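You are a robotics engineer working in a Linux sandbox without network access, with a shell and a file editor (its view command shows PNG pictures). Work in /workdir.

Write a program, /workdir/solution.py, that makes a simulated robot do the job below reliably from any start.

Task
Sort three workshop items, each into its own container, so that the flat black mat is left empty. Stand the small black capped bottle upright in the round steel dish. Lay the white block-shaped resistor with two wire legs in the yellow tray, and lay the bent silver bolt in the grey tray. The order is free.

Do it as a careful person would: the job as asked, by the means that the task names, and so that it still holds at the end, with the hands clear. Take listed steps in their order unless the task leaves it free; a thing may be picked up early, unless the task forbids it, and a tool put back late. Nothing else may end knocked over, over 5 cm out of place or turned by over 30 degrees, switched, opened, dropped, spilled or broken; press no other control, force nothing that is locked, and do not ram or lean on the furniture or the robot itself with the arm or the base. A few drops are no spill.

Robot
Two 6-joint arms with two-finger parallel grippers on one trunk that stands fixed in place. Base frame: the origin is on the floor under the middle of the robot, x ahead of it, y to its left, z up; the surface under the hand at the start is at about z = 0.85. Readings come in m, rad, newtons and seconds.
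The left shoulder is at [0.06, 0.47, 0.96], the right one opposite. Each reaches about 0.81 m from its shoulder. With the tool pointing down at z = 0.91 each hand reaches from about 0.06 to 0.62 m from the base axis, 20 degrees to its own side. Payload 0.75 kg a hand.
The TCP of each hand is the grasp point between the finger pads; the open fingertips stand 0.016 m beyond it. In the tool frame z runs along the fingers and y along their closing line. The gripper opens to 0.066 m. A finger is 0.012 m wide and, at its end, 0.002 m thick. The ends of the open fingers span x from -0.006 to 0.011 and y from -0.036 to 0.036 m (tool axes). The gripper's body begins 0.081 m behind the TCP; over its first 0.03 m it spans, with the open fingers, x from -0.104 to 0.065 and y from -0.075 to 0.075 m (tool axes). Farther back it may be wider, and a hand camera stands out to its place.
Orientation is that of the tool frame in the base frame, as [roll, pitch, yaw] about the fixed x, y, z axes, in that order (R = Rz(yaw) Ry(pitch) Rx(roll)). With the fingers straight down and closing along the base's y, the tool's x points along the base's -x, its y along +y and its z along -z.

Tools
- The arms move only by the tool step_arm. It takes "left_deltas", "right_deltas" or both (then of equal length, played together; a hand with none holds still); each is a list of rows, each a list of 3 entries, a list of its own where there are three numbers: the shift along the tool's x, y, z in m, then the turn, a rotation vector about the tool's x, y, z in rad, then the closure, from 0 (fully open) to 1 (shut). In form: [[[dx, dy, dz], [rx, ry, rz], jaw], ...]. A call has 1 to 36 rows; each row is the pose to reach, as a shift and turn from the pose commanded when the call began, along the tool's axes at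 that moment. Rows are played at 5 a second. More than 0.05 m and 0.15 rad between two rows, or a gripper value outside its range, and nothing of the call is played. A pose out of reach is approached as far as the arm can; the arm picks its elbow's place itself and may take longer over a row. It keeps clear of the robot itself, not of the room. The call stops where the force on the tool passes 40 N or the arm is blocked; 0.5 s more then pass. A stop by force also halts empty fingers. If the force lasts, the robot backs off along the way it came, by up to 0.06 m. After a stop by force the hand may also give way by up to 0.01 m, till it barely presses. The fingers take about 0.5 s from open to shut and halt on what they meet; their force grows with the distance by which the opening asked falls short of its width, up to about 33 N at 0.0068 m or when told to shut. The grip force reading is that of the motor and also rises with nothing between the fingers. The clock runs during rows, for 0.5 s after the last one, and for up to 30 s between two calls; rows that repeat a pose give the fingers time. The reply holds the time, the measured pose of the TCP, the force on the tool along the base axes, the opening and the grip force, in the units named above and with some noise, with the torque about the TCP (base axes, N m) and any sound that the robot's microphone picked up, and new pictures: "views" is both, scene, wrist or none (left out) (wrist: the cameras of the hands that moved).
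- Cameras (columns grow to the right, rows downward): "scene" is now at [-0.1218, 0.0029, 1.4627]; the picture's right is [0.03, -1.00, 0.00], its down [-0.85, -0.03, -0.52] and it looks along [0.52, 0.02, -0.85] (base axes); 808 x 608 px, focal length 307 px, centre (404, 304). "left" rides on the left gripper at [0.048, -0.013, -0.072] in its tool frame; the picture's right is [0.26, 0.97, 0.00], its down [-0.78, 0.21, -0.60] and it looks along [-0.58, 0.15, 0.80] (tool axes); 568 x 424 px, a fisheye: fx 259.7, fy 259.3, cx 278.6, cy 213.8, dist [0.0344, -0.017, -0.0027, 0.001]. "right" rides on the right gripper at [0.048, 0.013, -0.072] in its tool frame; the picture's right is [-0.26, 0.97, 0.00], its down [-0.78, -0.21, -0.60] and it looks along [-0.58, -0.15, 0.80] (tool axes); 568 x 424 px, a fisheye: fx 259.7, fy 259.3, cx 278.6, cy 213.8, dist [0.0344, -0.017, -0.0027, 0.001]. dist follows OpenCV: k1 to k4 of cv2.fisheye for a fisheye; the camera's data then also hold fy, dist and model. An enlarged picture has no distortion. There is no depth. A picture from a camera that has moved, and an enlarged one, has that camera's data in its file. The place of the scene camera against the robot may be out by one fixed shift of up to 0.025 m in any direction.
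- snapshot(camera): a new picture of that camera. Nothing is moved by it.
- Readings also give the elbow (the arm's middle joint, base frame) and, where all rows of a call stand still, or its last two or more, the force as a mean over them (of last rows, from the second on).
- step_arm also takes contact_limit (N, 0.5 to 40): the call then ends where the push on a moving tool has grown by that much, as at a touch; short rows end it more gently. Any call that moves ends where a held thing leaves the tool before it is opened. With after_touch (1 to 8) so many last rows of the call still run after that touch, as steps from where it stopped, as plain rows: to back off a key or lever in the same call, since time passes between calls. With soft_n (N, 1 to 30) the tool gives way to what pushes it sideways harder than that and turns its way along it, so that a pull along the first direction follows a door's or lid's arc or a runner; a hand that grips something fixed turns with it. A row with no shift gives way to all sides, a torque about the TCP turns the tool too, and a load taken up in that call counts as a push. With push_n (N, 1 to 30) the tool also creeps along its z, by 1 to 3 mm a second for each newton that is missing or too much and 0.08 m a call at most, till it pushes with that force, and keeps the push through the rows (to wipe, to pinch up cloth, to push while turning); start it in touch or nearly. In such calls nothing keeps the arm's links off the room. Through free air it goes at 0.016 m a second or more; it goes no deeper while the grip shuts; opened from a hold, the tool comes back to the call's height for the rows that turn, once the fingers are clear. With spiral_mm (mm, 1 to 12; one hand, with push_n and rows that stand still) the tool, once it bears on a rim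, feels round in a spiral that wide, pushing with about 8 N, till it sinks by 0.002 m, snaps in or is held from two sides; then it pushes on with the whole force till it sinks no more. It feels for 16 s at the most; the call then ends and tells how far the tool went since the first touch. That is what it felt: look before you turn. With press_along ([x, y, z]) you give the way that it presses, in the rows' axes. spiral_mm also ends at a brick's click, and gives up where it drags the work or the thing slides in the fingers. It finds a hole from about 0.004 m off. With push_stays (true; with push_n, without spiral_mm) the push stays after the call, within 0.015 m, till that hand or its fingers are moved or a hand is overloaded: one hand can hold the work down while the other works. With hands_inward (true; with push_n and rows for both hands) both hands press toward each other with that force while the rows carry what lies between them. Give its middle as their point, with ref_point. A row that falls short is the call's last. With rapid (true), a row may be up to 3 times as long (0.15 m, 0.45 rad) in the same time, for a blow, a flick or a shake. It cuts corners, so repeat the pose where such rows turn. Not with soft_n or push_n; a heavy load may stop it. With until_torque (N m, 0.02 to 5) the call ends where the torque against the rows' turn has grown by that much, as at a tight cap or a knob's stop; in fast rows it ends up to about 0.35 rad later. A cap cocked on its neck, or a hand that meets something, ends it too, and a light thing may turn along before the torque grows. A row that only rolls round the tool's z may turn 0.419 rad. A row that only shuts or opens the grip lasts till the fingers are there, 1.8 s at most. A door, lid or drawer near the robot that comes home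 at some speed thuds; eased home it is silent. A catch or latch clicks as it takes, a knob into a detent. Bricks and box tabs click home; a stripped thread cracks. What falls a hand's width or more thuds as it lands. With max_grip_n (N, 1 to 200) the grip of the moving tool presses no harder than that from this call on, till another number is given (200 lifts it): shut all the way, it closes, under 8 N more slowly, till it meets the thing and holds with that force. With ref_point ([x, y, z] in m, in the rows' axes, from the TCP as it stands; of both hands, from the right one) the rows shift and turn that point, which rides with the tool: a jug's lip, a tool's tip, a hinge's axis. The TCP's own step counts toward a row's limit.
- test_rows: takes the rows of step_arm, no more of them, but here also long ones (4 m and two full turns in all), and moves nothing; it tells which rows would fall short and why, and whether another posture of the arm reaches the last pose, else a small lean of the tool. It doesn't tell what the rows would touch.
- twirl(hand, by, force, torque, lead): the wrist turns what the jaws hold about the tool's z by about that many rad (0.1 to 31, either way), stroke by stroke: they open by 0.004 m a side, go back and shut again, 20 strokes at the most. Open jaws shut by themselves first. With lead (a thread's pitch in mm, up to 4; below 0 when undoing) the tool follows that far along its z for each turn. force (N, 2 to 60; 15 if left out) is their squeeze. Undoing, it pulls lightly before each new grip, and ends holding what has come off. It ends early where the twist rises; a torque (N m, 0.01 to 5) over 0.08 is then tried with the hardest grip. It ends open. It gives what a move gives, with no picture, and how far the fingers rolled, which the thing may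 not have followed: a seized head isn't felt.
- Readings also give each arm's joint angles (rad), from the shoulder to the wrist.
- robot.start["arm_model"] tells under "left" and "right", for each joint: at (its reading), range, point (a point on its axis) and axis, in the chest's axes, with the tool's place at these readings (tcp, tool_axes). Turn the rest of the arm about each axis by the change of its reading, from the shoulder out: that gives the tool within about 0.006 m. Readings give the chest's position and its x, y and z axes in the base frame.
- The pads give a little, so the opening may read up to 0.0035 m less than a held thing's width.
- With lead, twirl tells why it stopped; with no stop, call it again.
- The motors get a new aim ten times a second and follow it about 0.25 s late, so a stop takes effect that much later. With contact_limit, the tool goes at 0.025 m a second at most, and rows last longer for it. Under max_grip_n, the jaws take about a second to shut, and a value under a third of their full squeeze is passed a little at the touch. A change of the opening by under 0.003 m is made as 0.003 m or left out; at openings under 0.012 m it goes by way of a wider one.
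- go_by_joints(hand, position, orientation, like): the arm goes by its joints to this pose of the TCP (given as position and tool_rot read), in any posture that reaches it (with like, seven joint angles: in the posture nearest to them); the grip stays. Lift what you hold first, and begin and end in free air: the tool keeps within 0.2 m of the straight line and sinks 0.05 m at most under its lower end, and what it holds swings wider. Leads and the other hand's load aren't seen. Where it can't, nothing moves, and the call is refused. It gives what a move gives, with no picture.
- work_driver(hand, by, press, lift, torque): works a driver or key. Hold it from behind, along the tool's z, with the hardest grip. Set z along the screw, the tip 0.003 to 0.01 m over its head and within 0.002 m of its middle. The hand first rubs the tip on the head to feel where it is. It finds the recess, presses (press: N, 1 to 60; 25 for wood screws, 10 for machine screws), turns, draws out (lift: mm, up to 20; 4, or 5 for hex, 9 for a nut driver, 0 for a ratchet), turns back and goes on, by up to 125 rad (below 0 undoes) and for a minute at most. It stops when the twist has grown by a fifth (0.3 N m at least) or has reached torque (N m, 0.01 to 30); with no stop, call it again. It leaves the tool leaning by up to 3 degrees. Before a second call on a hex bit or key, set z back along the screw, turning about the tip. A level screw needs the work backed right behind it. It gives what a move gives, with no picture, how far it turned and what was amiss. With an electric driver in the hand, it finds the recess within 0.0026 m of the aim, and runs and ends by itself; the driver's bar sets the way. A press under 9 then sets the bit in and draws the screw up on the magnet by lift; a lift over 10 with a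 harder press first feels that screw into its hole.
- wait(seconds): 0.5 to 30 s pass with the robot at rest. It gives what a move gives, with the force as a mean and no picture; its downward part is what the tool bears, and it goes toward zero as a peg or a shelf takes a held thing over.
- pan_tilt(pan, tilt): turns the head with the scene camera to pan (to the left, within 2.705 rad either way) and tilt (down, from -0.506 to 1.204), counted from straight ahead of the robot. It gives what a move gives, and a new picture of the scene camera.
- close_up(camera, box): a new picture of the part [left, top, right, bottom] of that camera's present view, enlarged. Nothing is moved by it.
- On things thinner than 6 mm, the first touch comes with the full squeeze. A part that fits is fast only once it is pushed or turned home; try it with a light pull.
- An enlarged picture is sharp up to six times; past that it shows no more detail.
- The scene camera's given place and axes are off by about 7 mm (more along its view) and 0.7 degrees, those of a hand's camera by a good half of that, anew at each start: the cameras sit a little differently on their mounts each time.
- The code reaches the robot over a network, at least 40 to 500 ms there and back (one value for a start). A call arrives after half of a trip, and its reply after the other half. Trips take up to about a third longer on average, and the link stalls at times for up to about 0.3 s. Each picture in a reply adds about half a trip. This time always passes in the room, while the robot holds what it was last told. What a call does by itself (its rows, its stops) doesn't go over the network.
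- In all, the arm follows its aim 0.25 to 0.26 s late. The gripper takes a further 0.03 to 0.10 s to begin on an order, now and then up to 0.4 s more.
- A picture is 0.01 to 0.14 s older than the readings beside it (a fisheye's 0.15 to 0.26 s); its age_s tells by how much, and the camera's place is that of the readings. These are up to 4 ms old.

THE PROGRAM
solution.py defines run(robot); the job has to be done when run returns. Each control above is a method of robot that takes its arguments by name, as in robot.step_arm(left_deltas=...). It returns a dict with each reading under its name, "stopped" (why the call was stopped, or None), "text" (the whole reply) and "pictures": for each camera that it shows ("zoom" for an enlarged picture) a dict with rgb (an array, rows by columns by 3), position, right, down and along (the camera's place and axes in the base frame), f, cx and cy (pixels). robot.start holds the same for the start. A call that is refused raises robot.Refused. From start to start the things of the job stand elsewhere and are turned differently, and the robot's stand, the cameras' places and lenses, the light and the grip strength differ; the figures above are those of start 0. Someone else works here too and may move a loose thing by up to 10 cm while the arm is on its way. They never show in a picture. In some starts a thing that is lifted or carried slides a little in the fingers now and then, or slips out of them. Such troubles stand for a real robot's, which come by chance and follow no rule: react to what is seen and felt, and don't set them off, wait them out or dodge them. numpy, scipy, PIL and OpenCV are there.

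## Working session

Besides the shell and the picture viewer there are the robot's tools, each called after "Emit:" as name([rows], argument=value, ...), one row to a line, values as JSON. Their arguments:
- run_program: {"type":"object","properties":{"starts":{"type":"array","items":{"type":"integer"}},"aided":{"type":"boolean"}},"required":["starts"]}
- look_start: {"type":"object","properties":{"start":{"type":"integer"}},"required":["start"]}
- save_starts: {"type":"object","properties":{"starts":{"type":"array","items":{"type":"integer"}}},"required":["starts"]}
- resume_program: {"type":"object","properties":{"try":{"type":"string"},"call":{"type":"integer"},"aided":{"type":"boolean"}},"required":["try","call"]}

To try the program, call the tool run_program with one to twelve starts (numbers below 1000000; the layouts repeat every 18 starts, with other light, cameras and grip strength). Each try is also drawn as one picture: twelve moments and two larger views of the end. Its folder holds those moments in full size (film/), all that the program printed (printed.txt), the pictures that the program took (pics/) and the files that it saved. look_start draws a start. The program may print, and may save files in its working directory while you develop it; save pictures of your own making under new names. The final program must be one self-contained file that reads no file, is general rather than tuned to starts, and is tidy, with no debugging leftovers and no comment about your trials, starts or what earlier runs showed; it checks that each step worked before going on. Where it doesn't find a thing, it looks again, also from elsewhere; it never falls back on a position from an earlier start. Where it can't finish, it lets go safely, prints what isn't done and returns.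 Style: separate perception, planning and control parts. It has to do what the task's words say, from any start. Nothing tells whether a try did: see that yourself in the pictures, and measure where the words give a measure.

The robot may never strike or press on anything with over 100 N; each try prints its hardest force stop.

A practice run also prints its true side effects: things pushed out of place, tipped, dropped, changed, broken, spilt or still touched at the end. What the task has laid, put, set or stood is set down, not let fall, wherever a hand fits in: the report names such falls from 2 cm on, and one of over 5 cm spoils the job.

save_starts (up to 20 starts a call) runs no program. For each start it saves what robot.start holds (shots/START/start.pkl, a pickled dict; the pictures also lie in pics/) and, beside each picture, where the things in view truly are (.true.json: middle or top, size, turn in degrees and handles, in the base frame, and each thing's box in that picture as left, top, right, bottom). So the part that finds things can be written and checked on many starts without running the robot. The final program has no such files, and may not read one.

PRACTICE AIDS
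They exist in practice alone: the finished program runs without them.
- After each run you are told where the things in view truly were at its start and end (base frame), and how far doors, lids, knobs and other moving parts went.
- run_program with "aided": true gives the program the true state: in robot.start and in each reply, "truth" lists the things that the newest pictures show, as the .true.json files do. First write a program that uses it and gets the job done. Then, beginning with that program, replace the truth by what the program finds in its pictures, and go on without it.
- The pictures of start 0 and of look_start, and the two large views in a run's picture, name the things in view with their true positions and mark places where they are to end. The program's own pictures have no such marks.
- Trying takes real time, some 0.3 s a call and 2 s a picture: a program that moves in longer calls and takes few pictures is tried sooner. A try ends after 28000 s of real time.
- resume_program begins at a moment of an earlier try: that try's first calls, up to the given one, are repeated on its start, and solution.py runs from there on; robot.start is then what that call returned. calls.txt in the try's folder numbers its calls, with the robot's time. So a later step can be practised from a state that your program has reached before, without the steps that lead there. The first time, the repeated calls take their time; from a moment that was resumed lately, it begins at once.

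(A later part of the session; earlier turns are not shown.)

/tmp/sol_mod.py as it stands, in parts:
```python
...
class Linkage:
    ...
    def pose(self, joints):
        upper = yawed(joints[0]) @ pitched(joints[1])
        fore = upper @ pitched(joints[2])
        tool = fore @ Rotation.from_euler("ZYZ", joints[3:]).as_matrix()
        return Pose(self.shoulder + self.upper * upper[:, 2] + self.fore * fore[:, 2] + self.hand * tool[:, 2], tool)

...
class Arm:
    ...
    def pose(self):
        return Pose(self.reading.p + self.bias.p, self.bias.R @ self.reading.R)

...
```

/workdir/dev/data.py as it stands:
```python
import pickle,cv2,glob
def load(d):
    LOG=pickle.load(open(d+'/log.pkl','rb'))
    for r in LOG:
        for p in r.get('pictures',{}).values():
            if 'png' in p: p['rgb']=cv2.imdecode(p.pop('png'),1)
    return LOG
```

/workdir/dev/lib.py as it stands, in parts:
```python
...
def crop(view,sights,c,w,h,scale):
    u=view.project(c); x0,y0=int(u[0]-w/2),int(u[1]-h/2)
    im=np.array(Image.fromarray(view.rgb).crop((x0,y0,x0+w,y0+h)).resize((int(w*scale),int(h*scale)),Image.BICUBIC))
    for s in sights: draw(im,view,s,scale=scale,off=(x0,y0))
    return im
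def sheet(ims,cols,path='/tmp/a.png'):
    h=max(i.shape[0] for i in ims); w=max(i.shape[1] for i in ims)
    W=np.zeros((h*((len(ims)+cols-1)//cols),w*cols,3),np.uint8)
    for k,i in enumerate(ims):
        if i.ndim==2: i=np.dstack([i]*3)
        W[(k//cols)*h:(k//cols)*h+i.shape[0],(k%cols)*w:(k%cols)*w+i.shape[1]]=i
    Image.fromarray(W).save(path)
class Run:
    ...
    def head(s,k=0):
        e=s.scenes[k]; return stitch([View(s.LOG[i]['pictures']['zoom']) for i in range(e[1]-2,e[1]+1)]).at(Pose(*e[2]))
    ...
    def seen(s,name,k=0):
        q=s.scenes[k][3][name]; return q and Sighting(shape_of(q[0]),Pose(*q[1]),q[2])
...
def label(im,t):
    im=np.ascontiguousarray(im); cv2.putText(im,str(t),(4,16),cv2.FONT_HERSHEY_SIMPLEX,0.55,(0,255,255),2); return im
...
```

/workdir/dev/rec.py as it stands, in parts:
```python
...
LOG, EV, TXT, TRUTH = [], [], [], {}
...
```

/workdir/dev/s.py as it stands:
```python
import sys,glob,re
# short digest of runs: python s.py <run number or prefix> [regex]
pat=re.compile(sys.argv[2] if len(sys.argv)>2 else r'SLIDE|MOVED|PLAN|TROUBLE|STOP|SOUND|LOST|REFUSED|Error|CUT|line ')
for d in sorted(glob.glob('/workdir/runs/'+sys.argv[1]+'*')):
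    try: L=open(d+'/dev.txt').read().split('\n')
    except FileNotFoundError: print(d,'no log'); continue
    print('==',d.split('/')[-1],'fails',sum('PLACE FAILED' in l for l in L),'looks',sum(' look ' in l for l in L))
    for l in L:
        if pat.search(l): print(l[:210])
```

```bash
cd /workdir/dev; python s.py 012 'SLIDE|MOVED|TROUBLE|STOP|SOUND|LOST|REFUSED|Error|CUT|line '; sed -n 1,75p ../runs/012_start78/dev.txt | cut -c1-260
```

```text
== 012_start70 fails 0 looks 31
[47 100s]   follow LOST 0.07 shift [-7.8  4. ] -15.0deg
[83 165s]   follow LOST 0.25 shift [-5.1 -0.7] -0.1deg
== 012_start71 fails 0 looks 33
[29 59s] SLIDE bottle world [-3.1 -1.1 -0.6] tool [ 1.6 -2.9 -0. ] turn 9 tilt 0 0 op 34.3
[43 83s]   follow LOST 0.24 shift [-2.1  6.1] -15.0deg
== 012_start72 fails 0 looks 37
[39 81s]   follow LOST 0.20 shift [4.9 1.1] -30.0deg
== 012_start73 fails 0 looks 31
[44 81s]   follow LOST 0.08 shift [2.  0.5] -15.0deg
[79 140s]   follow LOST 0.29 shift [ 0.3 -0.3] 1.2deg
== 012_start74 fails 0 looks 34
== 012_start75 fails 0 looks 38
[21 48s] SLIDE bottle world [-1.1 -1.5 -6. ] tool [ 0.1 -1.8  6. ] turn 1 tilt 0 1 op 34.0
[41 77s]   follow LOST 0.19 shift [ 6.1 -1.4] -45.0deg
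== 012_start76 fails 0 looks 34
[42 82s]   follow LOST 0.20 shift [0.7 2.2] -15.0deg
== 012_start77 fails 0 looks 32
[45 101s]   follow LOST 0.15 shift [4.1 3.6] -15.0deg
== 012_start78 fails 0 looks 30
[26 69s] STOP stopped in row 15 (left hand): the held thing left the tool; the commanded pose is now the measured one | 
[26 69s]  move l tip [439.1 198.5 949.1] err [  5.  -18.1  -2. ] 0.7deg F [-3.  1. -2.] op 0.0 CUT
[26 69s] SLIDE bottle world [ 82.1 -81.  -89. ] tool [-42.1   1.4 139.5] turn 40 tilt 0 90 op 0.0
[26 69s] TROUBLE the bottle is not in the fingers
[26 69s] TROUBLE the bottle is not in the fingers
[33 80s] TROUBLE the bottle is out of reach
[36 80s] TROUBLE the bottle is out of reach
[110 247s]   follow LOST 0.03 shift [11.2 14.7] -13.8deg
[110 247s] TROUBLE the bottle is out of reach
[120 277s]   follow LOST 0.05 shift [-12.8  -0.2] -13.8deg
== 012_start79 fails 1 looks 31
== 012_start80 fails 0 looks 41
[45 90s]   follow LOST 0.16 shift [12.  -5.8] -15.0deg
== 012_start81 fails 0 looks 38
[43 79s]   follow LOST 0.06 shift [-3.9  2.2] 0.0deg
[1 5s]    truth flux bottle [0.5, -0.02, 0.887] yaw -90.0 tilt 0 [0.859, 0.914]
[1 5s]    truth power resistor [0.397, -0.017, 0.863] yaw 100.0 tilt 0 [0.859, 0.868]
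[1 5s]    truth bent bolt [0.45, -0.085, 0.863] yaw -90.0 tilt 0 [0.857, 0.868]
[1 5s]    truth scrap tray [0.403, -0.301, 0.86] yaw -15.0 tilt 0 [0.85, 0.87]
[1 5s]    truth parts tray [0.51, -0.23, 0.86] yaw -90.0 tilt 0 [0.85, 0.87]
[1 5s]  move l tip [ 266.3  520.  1084. ] err [-1.3  1.8  0.1] 1.4deg F [ -8.  -4. -10.] op 66.0 
[3 11s]    truth steel parts dish [0.438, 0.215, 0.871] yaw 158.0 tilt 0 [0.85, 0.892]
[3 11s]  move r tip [ 266.3 -520.  1084. ] err [-0.2 -1.2  0.7] 1.1deg F [ -7.   3. -10.] op 66.0 
[8 14s] SCENE steel 0 0.94 [439 198 850] y0; yellow 0 0.87 [ 510 -246  850] y90; grey 0 0.85 [ 403 -317  850] y164; black 0 0.85 [461 -66 850] y-1; bottle 0 0.63 [500 -36 859] y0; bolt 0 0.69 [452 -99 859] y3; resistor 0 0.59 [397 -32 859] y100 home [False, Fa
[8 14s] PLAN bottle left cost 1.38 1.10 lean 36 roll 0 steel dish [439.1 198.5 864. ] y0
[9 33s]  move l tip [266.3 440.  984. ] err [0.3 0.  1.2] 0.0deg F [9. 1. 6.] op 66.0 
[11 33s]  look l tip [269.7 425.7 982.1] shift [  3.1 -14.2  -3.1] 4.5deg bias [  2.9 -15.   -3.1] [ 1.7 -0.9 -4. ]
[11 33s]  mount [ 46.7 -14.6 -71.4]
[12 41s]  move l tip [500.2 -36.2 938. ] err [-2.4 -0.7 -2.6] 0.5deg F [-16.  20.  -4.] op 62.1 
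[13 41s]  look l tip [495.5 -40.3 939.8] shift [-2.3 -3.6  4.4] 1.9deg bias [  0.  -18.5   1.2] [ 1.6 -2.7 -3.6]
[13 41s]   spot bottle 0 0.63 [0.6 0.7 0. ]
[14 41s]  look l tip [495.7 -41.  940.2] shift [ 0.2 -0.7  0.3] 0.1deg bias [  0.2 -19.2   1.6] [ 1.6 -2.8 -3.7]
[14 41s]   follow  0.62 shift [0.6 0.6] 0.0deg
[15 48s]  move l tip [500.8 -35.6 940. ] err [-3.7 -4.3  0.1] 0.5deg F [-17.  20.  -4.] op 62.1 
[16 48s]  look l tip [496.9 -39.  939.5] shift [-0.2  1.  -0.7] 0.1deg bias [  0.  -18.2   0.9] [ 1.5 -2.8 -3.6]
[16 48s]   follow  0.63 shift [-0.  0.] 0.0deg
[17 50s]  move l tip [500.8 -35.6 939.4] err [-1.  -0.8  0.8] 0.1deg F [-18.  20.  -5.] op 62.1 
[18 50s]  look l tip [500.  -36.4 939.9] shift [ 0.1 -0.1 -0.4] 0.2deg bias [  0.2 -18.3   0.5] [ 1.6 -2.7 -3.7]
[18 50s]   follow  0.63 shift [-0.1 -0.1] 0.0deg
[19 53s]  move l tip [500.7 -35.7 924. ] err [ 1.2  0.9 -1.4] 0.3deg F [ 1. -2.  6.] op 62.1 
[20 53s]  look l tip [501.4 -35.3 923. ] shift [-0.4 -0.6  0.5] 0.2deg bias [ -0.2 -18.9   1. ] [ 1.7 -2.6 -3.7]
[20 53s]   follow  0.61 shift [ 0.1 -0.1] 0.0deg
[21 57s]  move l tip [500.8 -35.7 883.1] err [0.6 1.1 0.2] 0.3deg F [ 4. -4.  6.] op 62.1 
[22 57s]  look l tip [500.5 -36.  882.8] shift [-0.9 -1.3 -0.6] 0.2deg bias [ -1.2 -20.2   0.4] [ 1.8 -2.7 -3.8]
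[23 60s]  move l tip [500.5 -36.  879.8] err [-0.2  0.1 -0.6] 0.1deg F [ 5. -5.  6.] op 62.1 
[24 62s]  move l tip [500.3 -35.9 878.5] err [-0.2  0.2 -1. ] 0.0deg F [ 0. -0.  5.] op 62.1 
[24 62s]  lower  left -1.1
[25 64s]  grip l 0.0 -> 33.8 22.5 tip [500.1 -35.6 877. ]
[26 69s]    truth flux bottle [0.526, 0.115, 0.868] yaw -50.0 tilt 90 [0.843, 0.893]
[26 69s] STOP stopped in row 15 (left hand): the held thing left the tool; the commanded pose is now the measured one | 
[26 69s]  move l tip [439.1 198.5 949.1] err [  5.  -18.1  -2. ] 0.7deg F [-3.  1. -2.] op 0.0 CUT
[26 69s] SLIDE bottle world [ 82.1 -81.  -89. ] tool [-42.1   1.4 139.5] turn 40 tilt 0 90 op 0.0
[26 69s] TROUBLE the bottle is not in the fingers
[26 69s] TROUBLE the bottle is not in the fingers
[27 71s]    truth flux bottle [0.51, 0.135, 0.868] yaw -50.0 tilt 90 [0.843, 0.893]
[27 71s]  grip l 0.049 -> 48.8 0.1 tip [443.5 179.5 947.5]
[28 74s]  move l tip [ 443.5  179.5 1007.4] err [ 1.3 -1.8  7.1] 0.9deg F [ -0.  -1. -10.] op 48.8 
[29 79s]  move l tip [ 266.3  520.  1084. ] err [-1.6  0.9 -1.4] 0.9deg F [ -8.  -5. -10.] op 48.8 
[33 80s] SCENE steel 0 0.93 [439 198 850] y0; yellow 0 0.87 [ 510 -246  850] y90; grey 0 0.85 [ 403 -317  850] y164; black 0 0.90 [460 -65 850] y-1; bottle 1 0.46 [508 117 850] y37; bolt 0 0.69 [452 -99 859] y2; resistor 0 0.59 [397 -32 859] y100 home [False, 
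[33 80s] TROUBLE the bottle is out of reach
[36 80s] SCENE steel 0 0.93 [439 198 850] y0; yellow 0 0.87 [ 510 -246  850] y90; grey 0 0.85 [ 403 -317  850] y164; black 0 0.90 [460 -65 850] y-1; bottle 1 0.32 [508 117 850] y37; bolt 0 0.69 [452 -99 859] y2; resistor 0 0.58 [397 -32 859] y100 home [False, 
[36 80s] TROUBLE the bottle is out of reach
[39 80s] SCENE steel 0 0.93 [439 198 850] y0; yellow 0 0.87 [ 510 -246  850] y90; grey 0 0.85 [ 403 -317  850] y164; black 0 0.90 [460 -65 850] y-1; bottle -; bolt 0 0.69 [452 -99 859] y2; resistor 0 0.58 [397 -32 859] y100 home [False, False, False]
[39 80s] PLAN bolt right cost 0.41 0.06 lean 6 roll 0 grey tray [ 402.8 -316.8  852. ] y-16
[40 108s]  move r tip [ 266.3 -440.   984. ] err [-0.6 -0.6  0.5] 0.2deg F [ 9. -1.  6.] op 66.0 
[42 108s]  look r tip [ 262.4 -449.6  987.3] shift [-3.4 -9.   2.8] 5.0deg bias [-3.3 -9.5  2.8] [2.8 0.2 4.1]
[42 108s]  mount [ 50.4  15.2 -70.1]
[43 116s]  move r tip [468.3 -96.3 886.6] err [-1.4  0.9  0.2] 0.3deg F [-21. -23.  -4.] op 23.7 
[44 116s]  look r tip [ 468.7 -102.4  885.8] shift [ 1.7 -7.  -1. ] 2.7deg bias [ -1.  -16.2   1.7] [1.9 2.7 4.4]
[44 116s]   spot bolt 0 0.77 [0.3 0.9 0. ]
[45 116s]  look r tip [ 468.7 -102.2  885.9] shift [0.1 0.3 0.1] 0.0deg bias [ -0.9 -15.9   1.9] [1.9 2.7 4.4]
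[45 116s]   follow  0.75 shift [-0.1  0.9] 1.2deg
[46 120s]  move r tip [468.2 -95.  885.9] err [-1.2  0.5 -4.1] 0.7deg F [17. 16. -2.] op 23.7 
[47 120s]  look r tip [466.9 -95.5 881.5] shift [ 0.  -0.9 -0.3] 0.3deg bias [ -0.9 -16.7   1.6] [1.7 2.7 4.3]
[47 120s]   follow  0.72 shift [ 0.5 -0.4] -1.1deg
[48 123s]  move r tip [468.8 -95.7 872.6] err [-0.9  1.7  0.6] 0.6deg F [20. 21.  0.] op 23.7 
[49 123s]  look r tip [468.  -94.1 873.1] shift [ 0.  -0.  -0.1] 0.2deg bias [ -0.8 -16.7   1.5] [1.5 2.6 4.1]
[49 123s]   follow  0.73 shift [-0.   0.1] 0.2deg
[50 126s]  move r tip [468.8 -95.6 864.6] err [-1.   0.6 -2.1] 0.3deg F [5. 5. 5.] op 23.7 
[51 126s]  look r tip [467.6 -95.1 862.3] shift [-0.2 -0.1 -0.1] 0.1deg bias [ -1.1 -16.8   1.4] [1.6 2.6 4.1]
[51 126s]   follow  0.70 shift [-0.6 -0.1] 1.0deg
[52 129s]  move r tip [467.6 -95.1 860.4] err [-0.1 -0.2  0.1] 0.1deg F [-0.  1.  4.] op 23.7 
[52 129s]  lower  left 0.5
[53 131s]    truth bent bolt [0.449, -0.086, 0.863] yaw -89.0 tilt 0 [0.857, 0.868]
[53 131s]  grip r 0.0 -> 6.2 22.2 tip [467.6 -95.4 860.2]
[54 135s]    truth bent bolt [0.402, -0.301, 0.89] yaw -108.0 tilt 1 [0.884, 0.896]
[54 135s]  move r tip [ 419.  -319.5  887.6] err [1.4 1.8 1. ] 0.3deg F [15.  9. -1.] op 6.2 
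[55 135s]  look r tip [ 419.3 -316.5  888.1] shift [-1.1  1.1 -0.5] 1.5deg bias [ -2.5 -15.9   0.9] [2.2 1.7 3.1]
[55 135s]   stays grey tray 0.92
[56 135s]  look r tip [ 419.1 -316.7  888.4] shift [-0.2 -0.2  0.2] 0.1deg bias [ -2.7 -16.1   1.2] [2.2 1.7 3.1]
```

View /workdir/runs/012_start78/film.png

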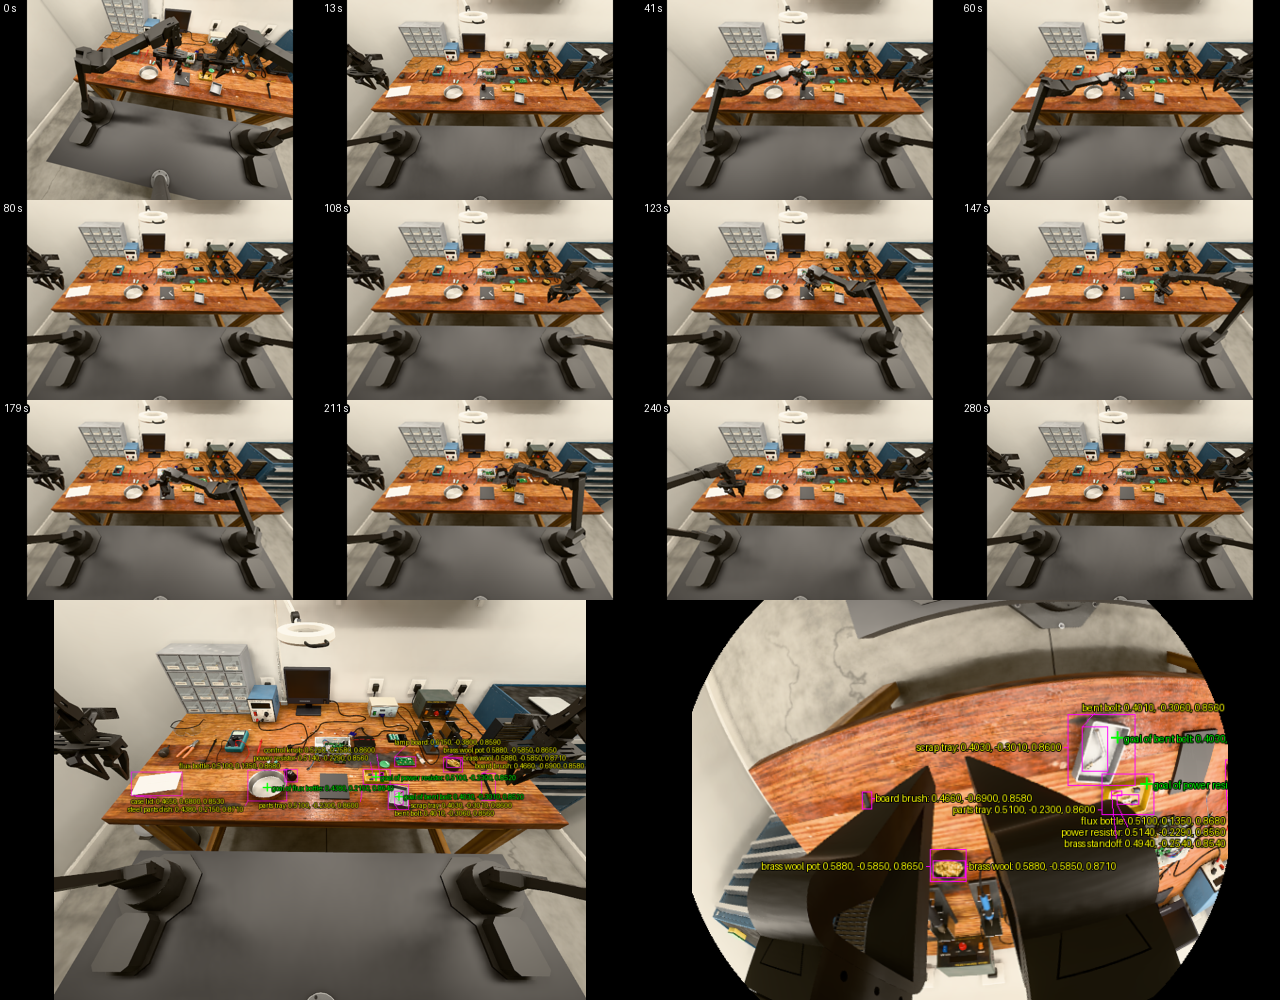

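```bash
cd /workdir/dev; cat t36.py; ls ../runs | tail -40 | tr '\n' ' '; python - <<'EOF'
from lib import *
R=Run('78')
for r in R.LOG[27:34]:
    for t in r.get('truth',[]):
        if 'flux' in t['name']: print(t)
    break
r=R.LOG[31]
for t in r.get('truth',[]):
    if 'flux' in t['name']: print(t)
r=R.LOG[6]
for t in r.get('truth',[]):
    if 'flux' in t['name']: print(t)
EOF
```

```text
from lib import *
import sys
ims=[]
def scene_at(R,i): return [k for k,e in enumerate(R.scenes) if e[1]==i][0]
def head(st,i,name,c=None):
    R=Run(st); k=scene_at(R,i); v=R.head(k); s=R.seen(name,k)
    ims.append(label(crop(v,[s] if s else [],s.pose.p if c is None else np.array(c),200,150,2),'%s head %d'%(st,i)))
def hand(st,i):
    R=Run(st); v=R.view(i); im=masked(v)
    for e in R.EV:
        if e[0]=='follow' and e[1]==i: draw(im,v,Sighting(shape_of(e[2]),Pose(*e[4]),0),(0,255,255))
    ims.append(label(cv2.resize(im,(400,300),interpolation=cv2.INTER_AREA),'%s %d'%(st,i)))
if __name__=='__main__':
    head('0',32,'bottle'); hand('0',34); hand('0',47)
    head('2',103,'bolt'); hand('2',105); hand('2',118)
    head('7',101,'bolt'); hand('7',103); hand('7',156)
    sheet(ims,3)
008_start53 008_start54 008_start55 008_start56 008_start57 009_start41 009_start50 009_start52 009_start54 009_start57 010_start0 010_start12 010_start16 010_start2 010_start7 010_start9 011_start58 011_start59 011_start60 011_start61 011_start62 011_start63 011_start64 011_start65 011_start66 011_start67 011_start68 011_start69 012_start70 012_start71 012_start72 012_start73 012_start74 012_start75 012_start76 012_start77 012_start78 012_start79 012_start80 012_start81 {'name': 'flux bottle', 'centre': [0.51, 0.135, 0.868], 'size': [0.036, 0.036, 0.056], 'yaw': -50.0, 'tilt': 90, 'foot_top_z': [0.843,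 0.893]}
{'name': 'flux bottle cap', 'centre': [0.529, 0.15, 0.868], 'size': [0.028, 0.027, 0.014], 'yaw': -50.0, 'tilt': 90, 'foot_top_z': [0.849, 0.887]}
{'name': 'flux bottle', 'centre': [0.51, 0.135, 0.868], 'size': [0.036, 0.036, 0.056], 'yaw': -50.0, 'tilt': 90, 'foot_top_z': [0.843, 0.893]}
{'name': 'flux bottle', 'centre': [0.5, -0.02, 0.887], 'size': [0.036, 0.036, 0.056], 'yaw': -90.0, 'tilt': 0, 'foot_top_z': [0.859, 0.914]}
```

```bash
cd /workdir/dev; cat > t40.py <<'EOF'
from lib import *
def lying_truth(r):
    T={t['name']:t for t in r.get('truth',[]) if 'centre' in t}
    return T.get('flux bottle'),T.get('flux bottle cap')
ims=[]
for d in ['010_start0','010_start12','010_start16','010_start2','010_start7','010_start9','011_start58','012_start78']:
    R=Run('/workdir/runs/'+d)
    for k,e in enumerate(R.scenes):
        b=None
        for i in range(e[1]-2,e[1]+1):
            q=lying_truth(R.LOG[i]); b=q[0] or b
        if b and b['tilt']>40:
            v=R.head(k); s=R.seen('bottle',k); print(d,k,b,s and (s.pose.p,np.degrees(s.pose.yaw),s.score))
            c=s.pose.p if s else np.array(b['centre'])
            ims.append(label(crop(v,[],c+[0,0,0.018],100,80,4),d[4:])); ims.append(crop(v,[s] if s else [],c+[0,0,0.018],100,80,4))
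            break
sheet(ims,4)
EOF
python t40.py
```

```text
010_start0 1 {'name': 'flux bottle', 'centre': [0.394, 0.257, 0.868], 'size': [0.036, 0.036, 0.056], 'yaw': 22.0, 'tilt': 90, 'foot_top_z': [0.849, 0.887]} (array([0.38, 0.27, 0.85]), np.float64(115.27019159568094), 0.4717253446578979)
010_start12 1 {'name': 'flux bottle', 'centre': [0.275, 0.151, 0.893], 'size': [0.036, 0.036, 0.056], 'yaw': -110.0, 'tilt': 61, 'foot_top_z': [0.858, 0.929]} (array([0.28, 0.15, 0.86]), np.float64(83.98374796431675), 0.417389452457428)
010_start16 1 {'name': 'flux bottle', 'centre': [0.414, 0.27, 0.893], 'size': [0.036, 0.036, 0.056], 'yaw': 155.0, 'tilt': 123, 'foot_top_z': [0.857, 0.928]} (array([0.42, 0.27, 0.86]), np.float64(-119.52136089973638), 0.46645861864089966)
011_start58 1 {'name': 'flux bottle', 'centre': [0.405, 0.223, 0.882], 'size': [0.036, 0.036, 0.056], 'yaw': -176.0, 'tilt': 90, 'foot_top_z': [0.857, 0.907]} (array([0.37, 0.22, 0.86]), np.float64(70.92501333454925), 0.48793945414945483)
012_start78 1 {'name': 'flux bottle', 'centre': [0.51, 0.135, 0.868], 'size': [0.036, 0.036, 0.056], 'yaw': -50.0, 'tilt': 90, 'foot_top_z': [0.843, 0.893]} (array([0.51, 0.12, 0.85]), np.float64(37.3752087233395), 0.46330922842025757)
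```

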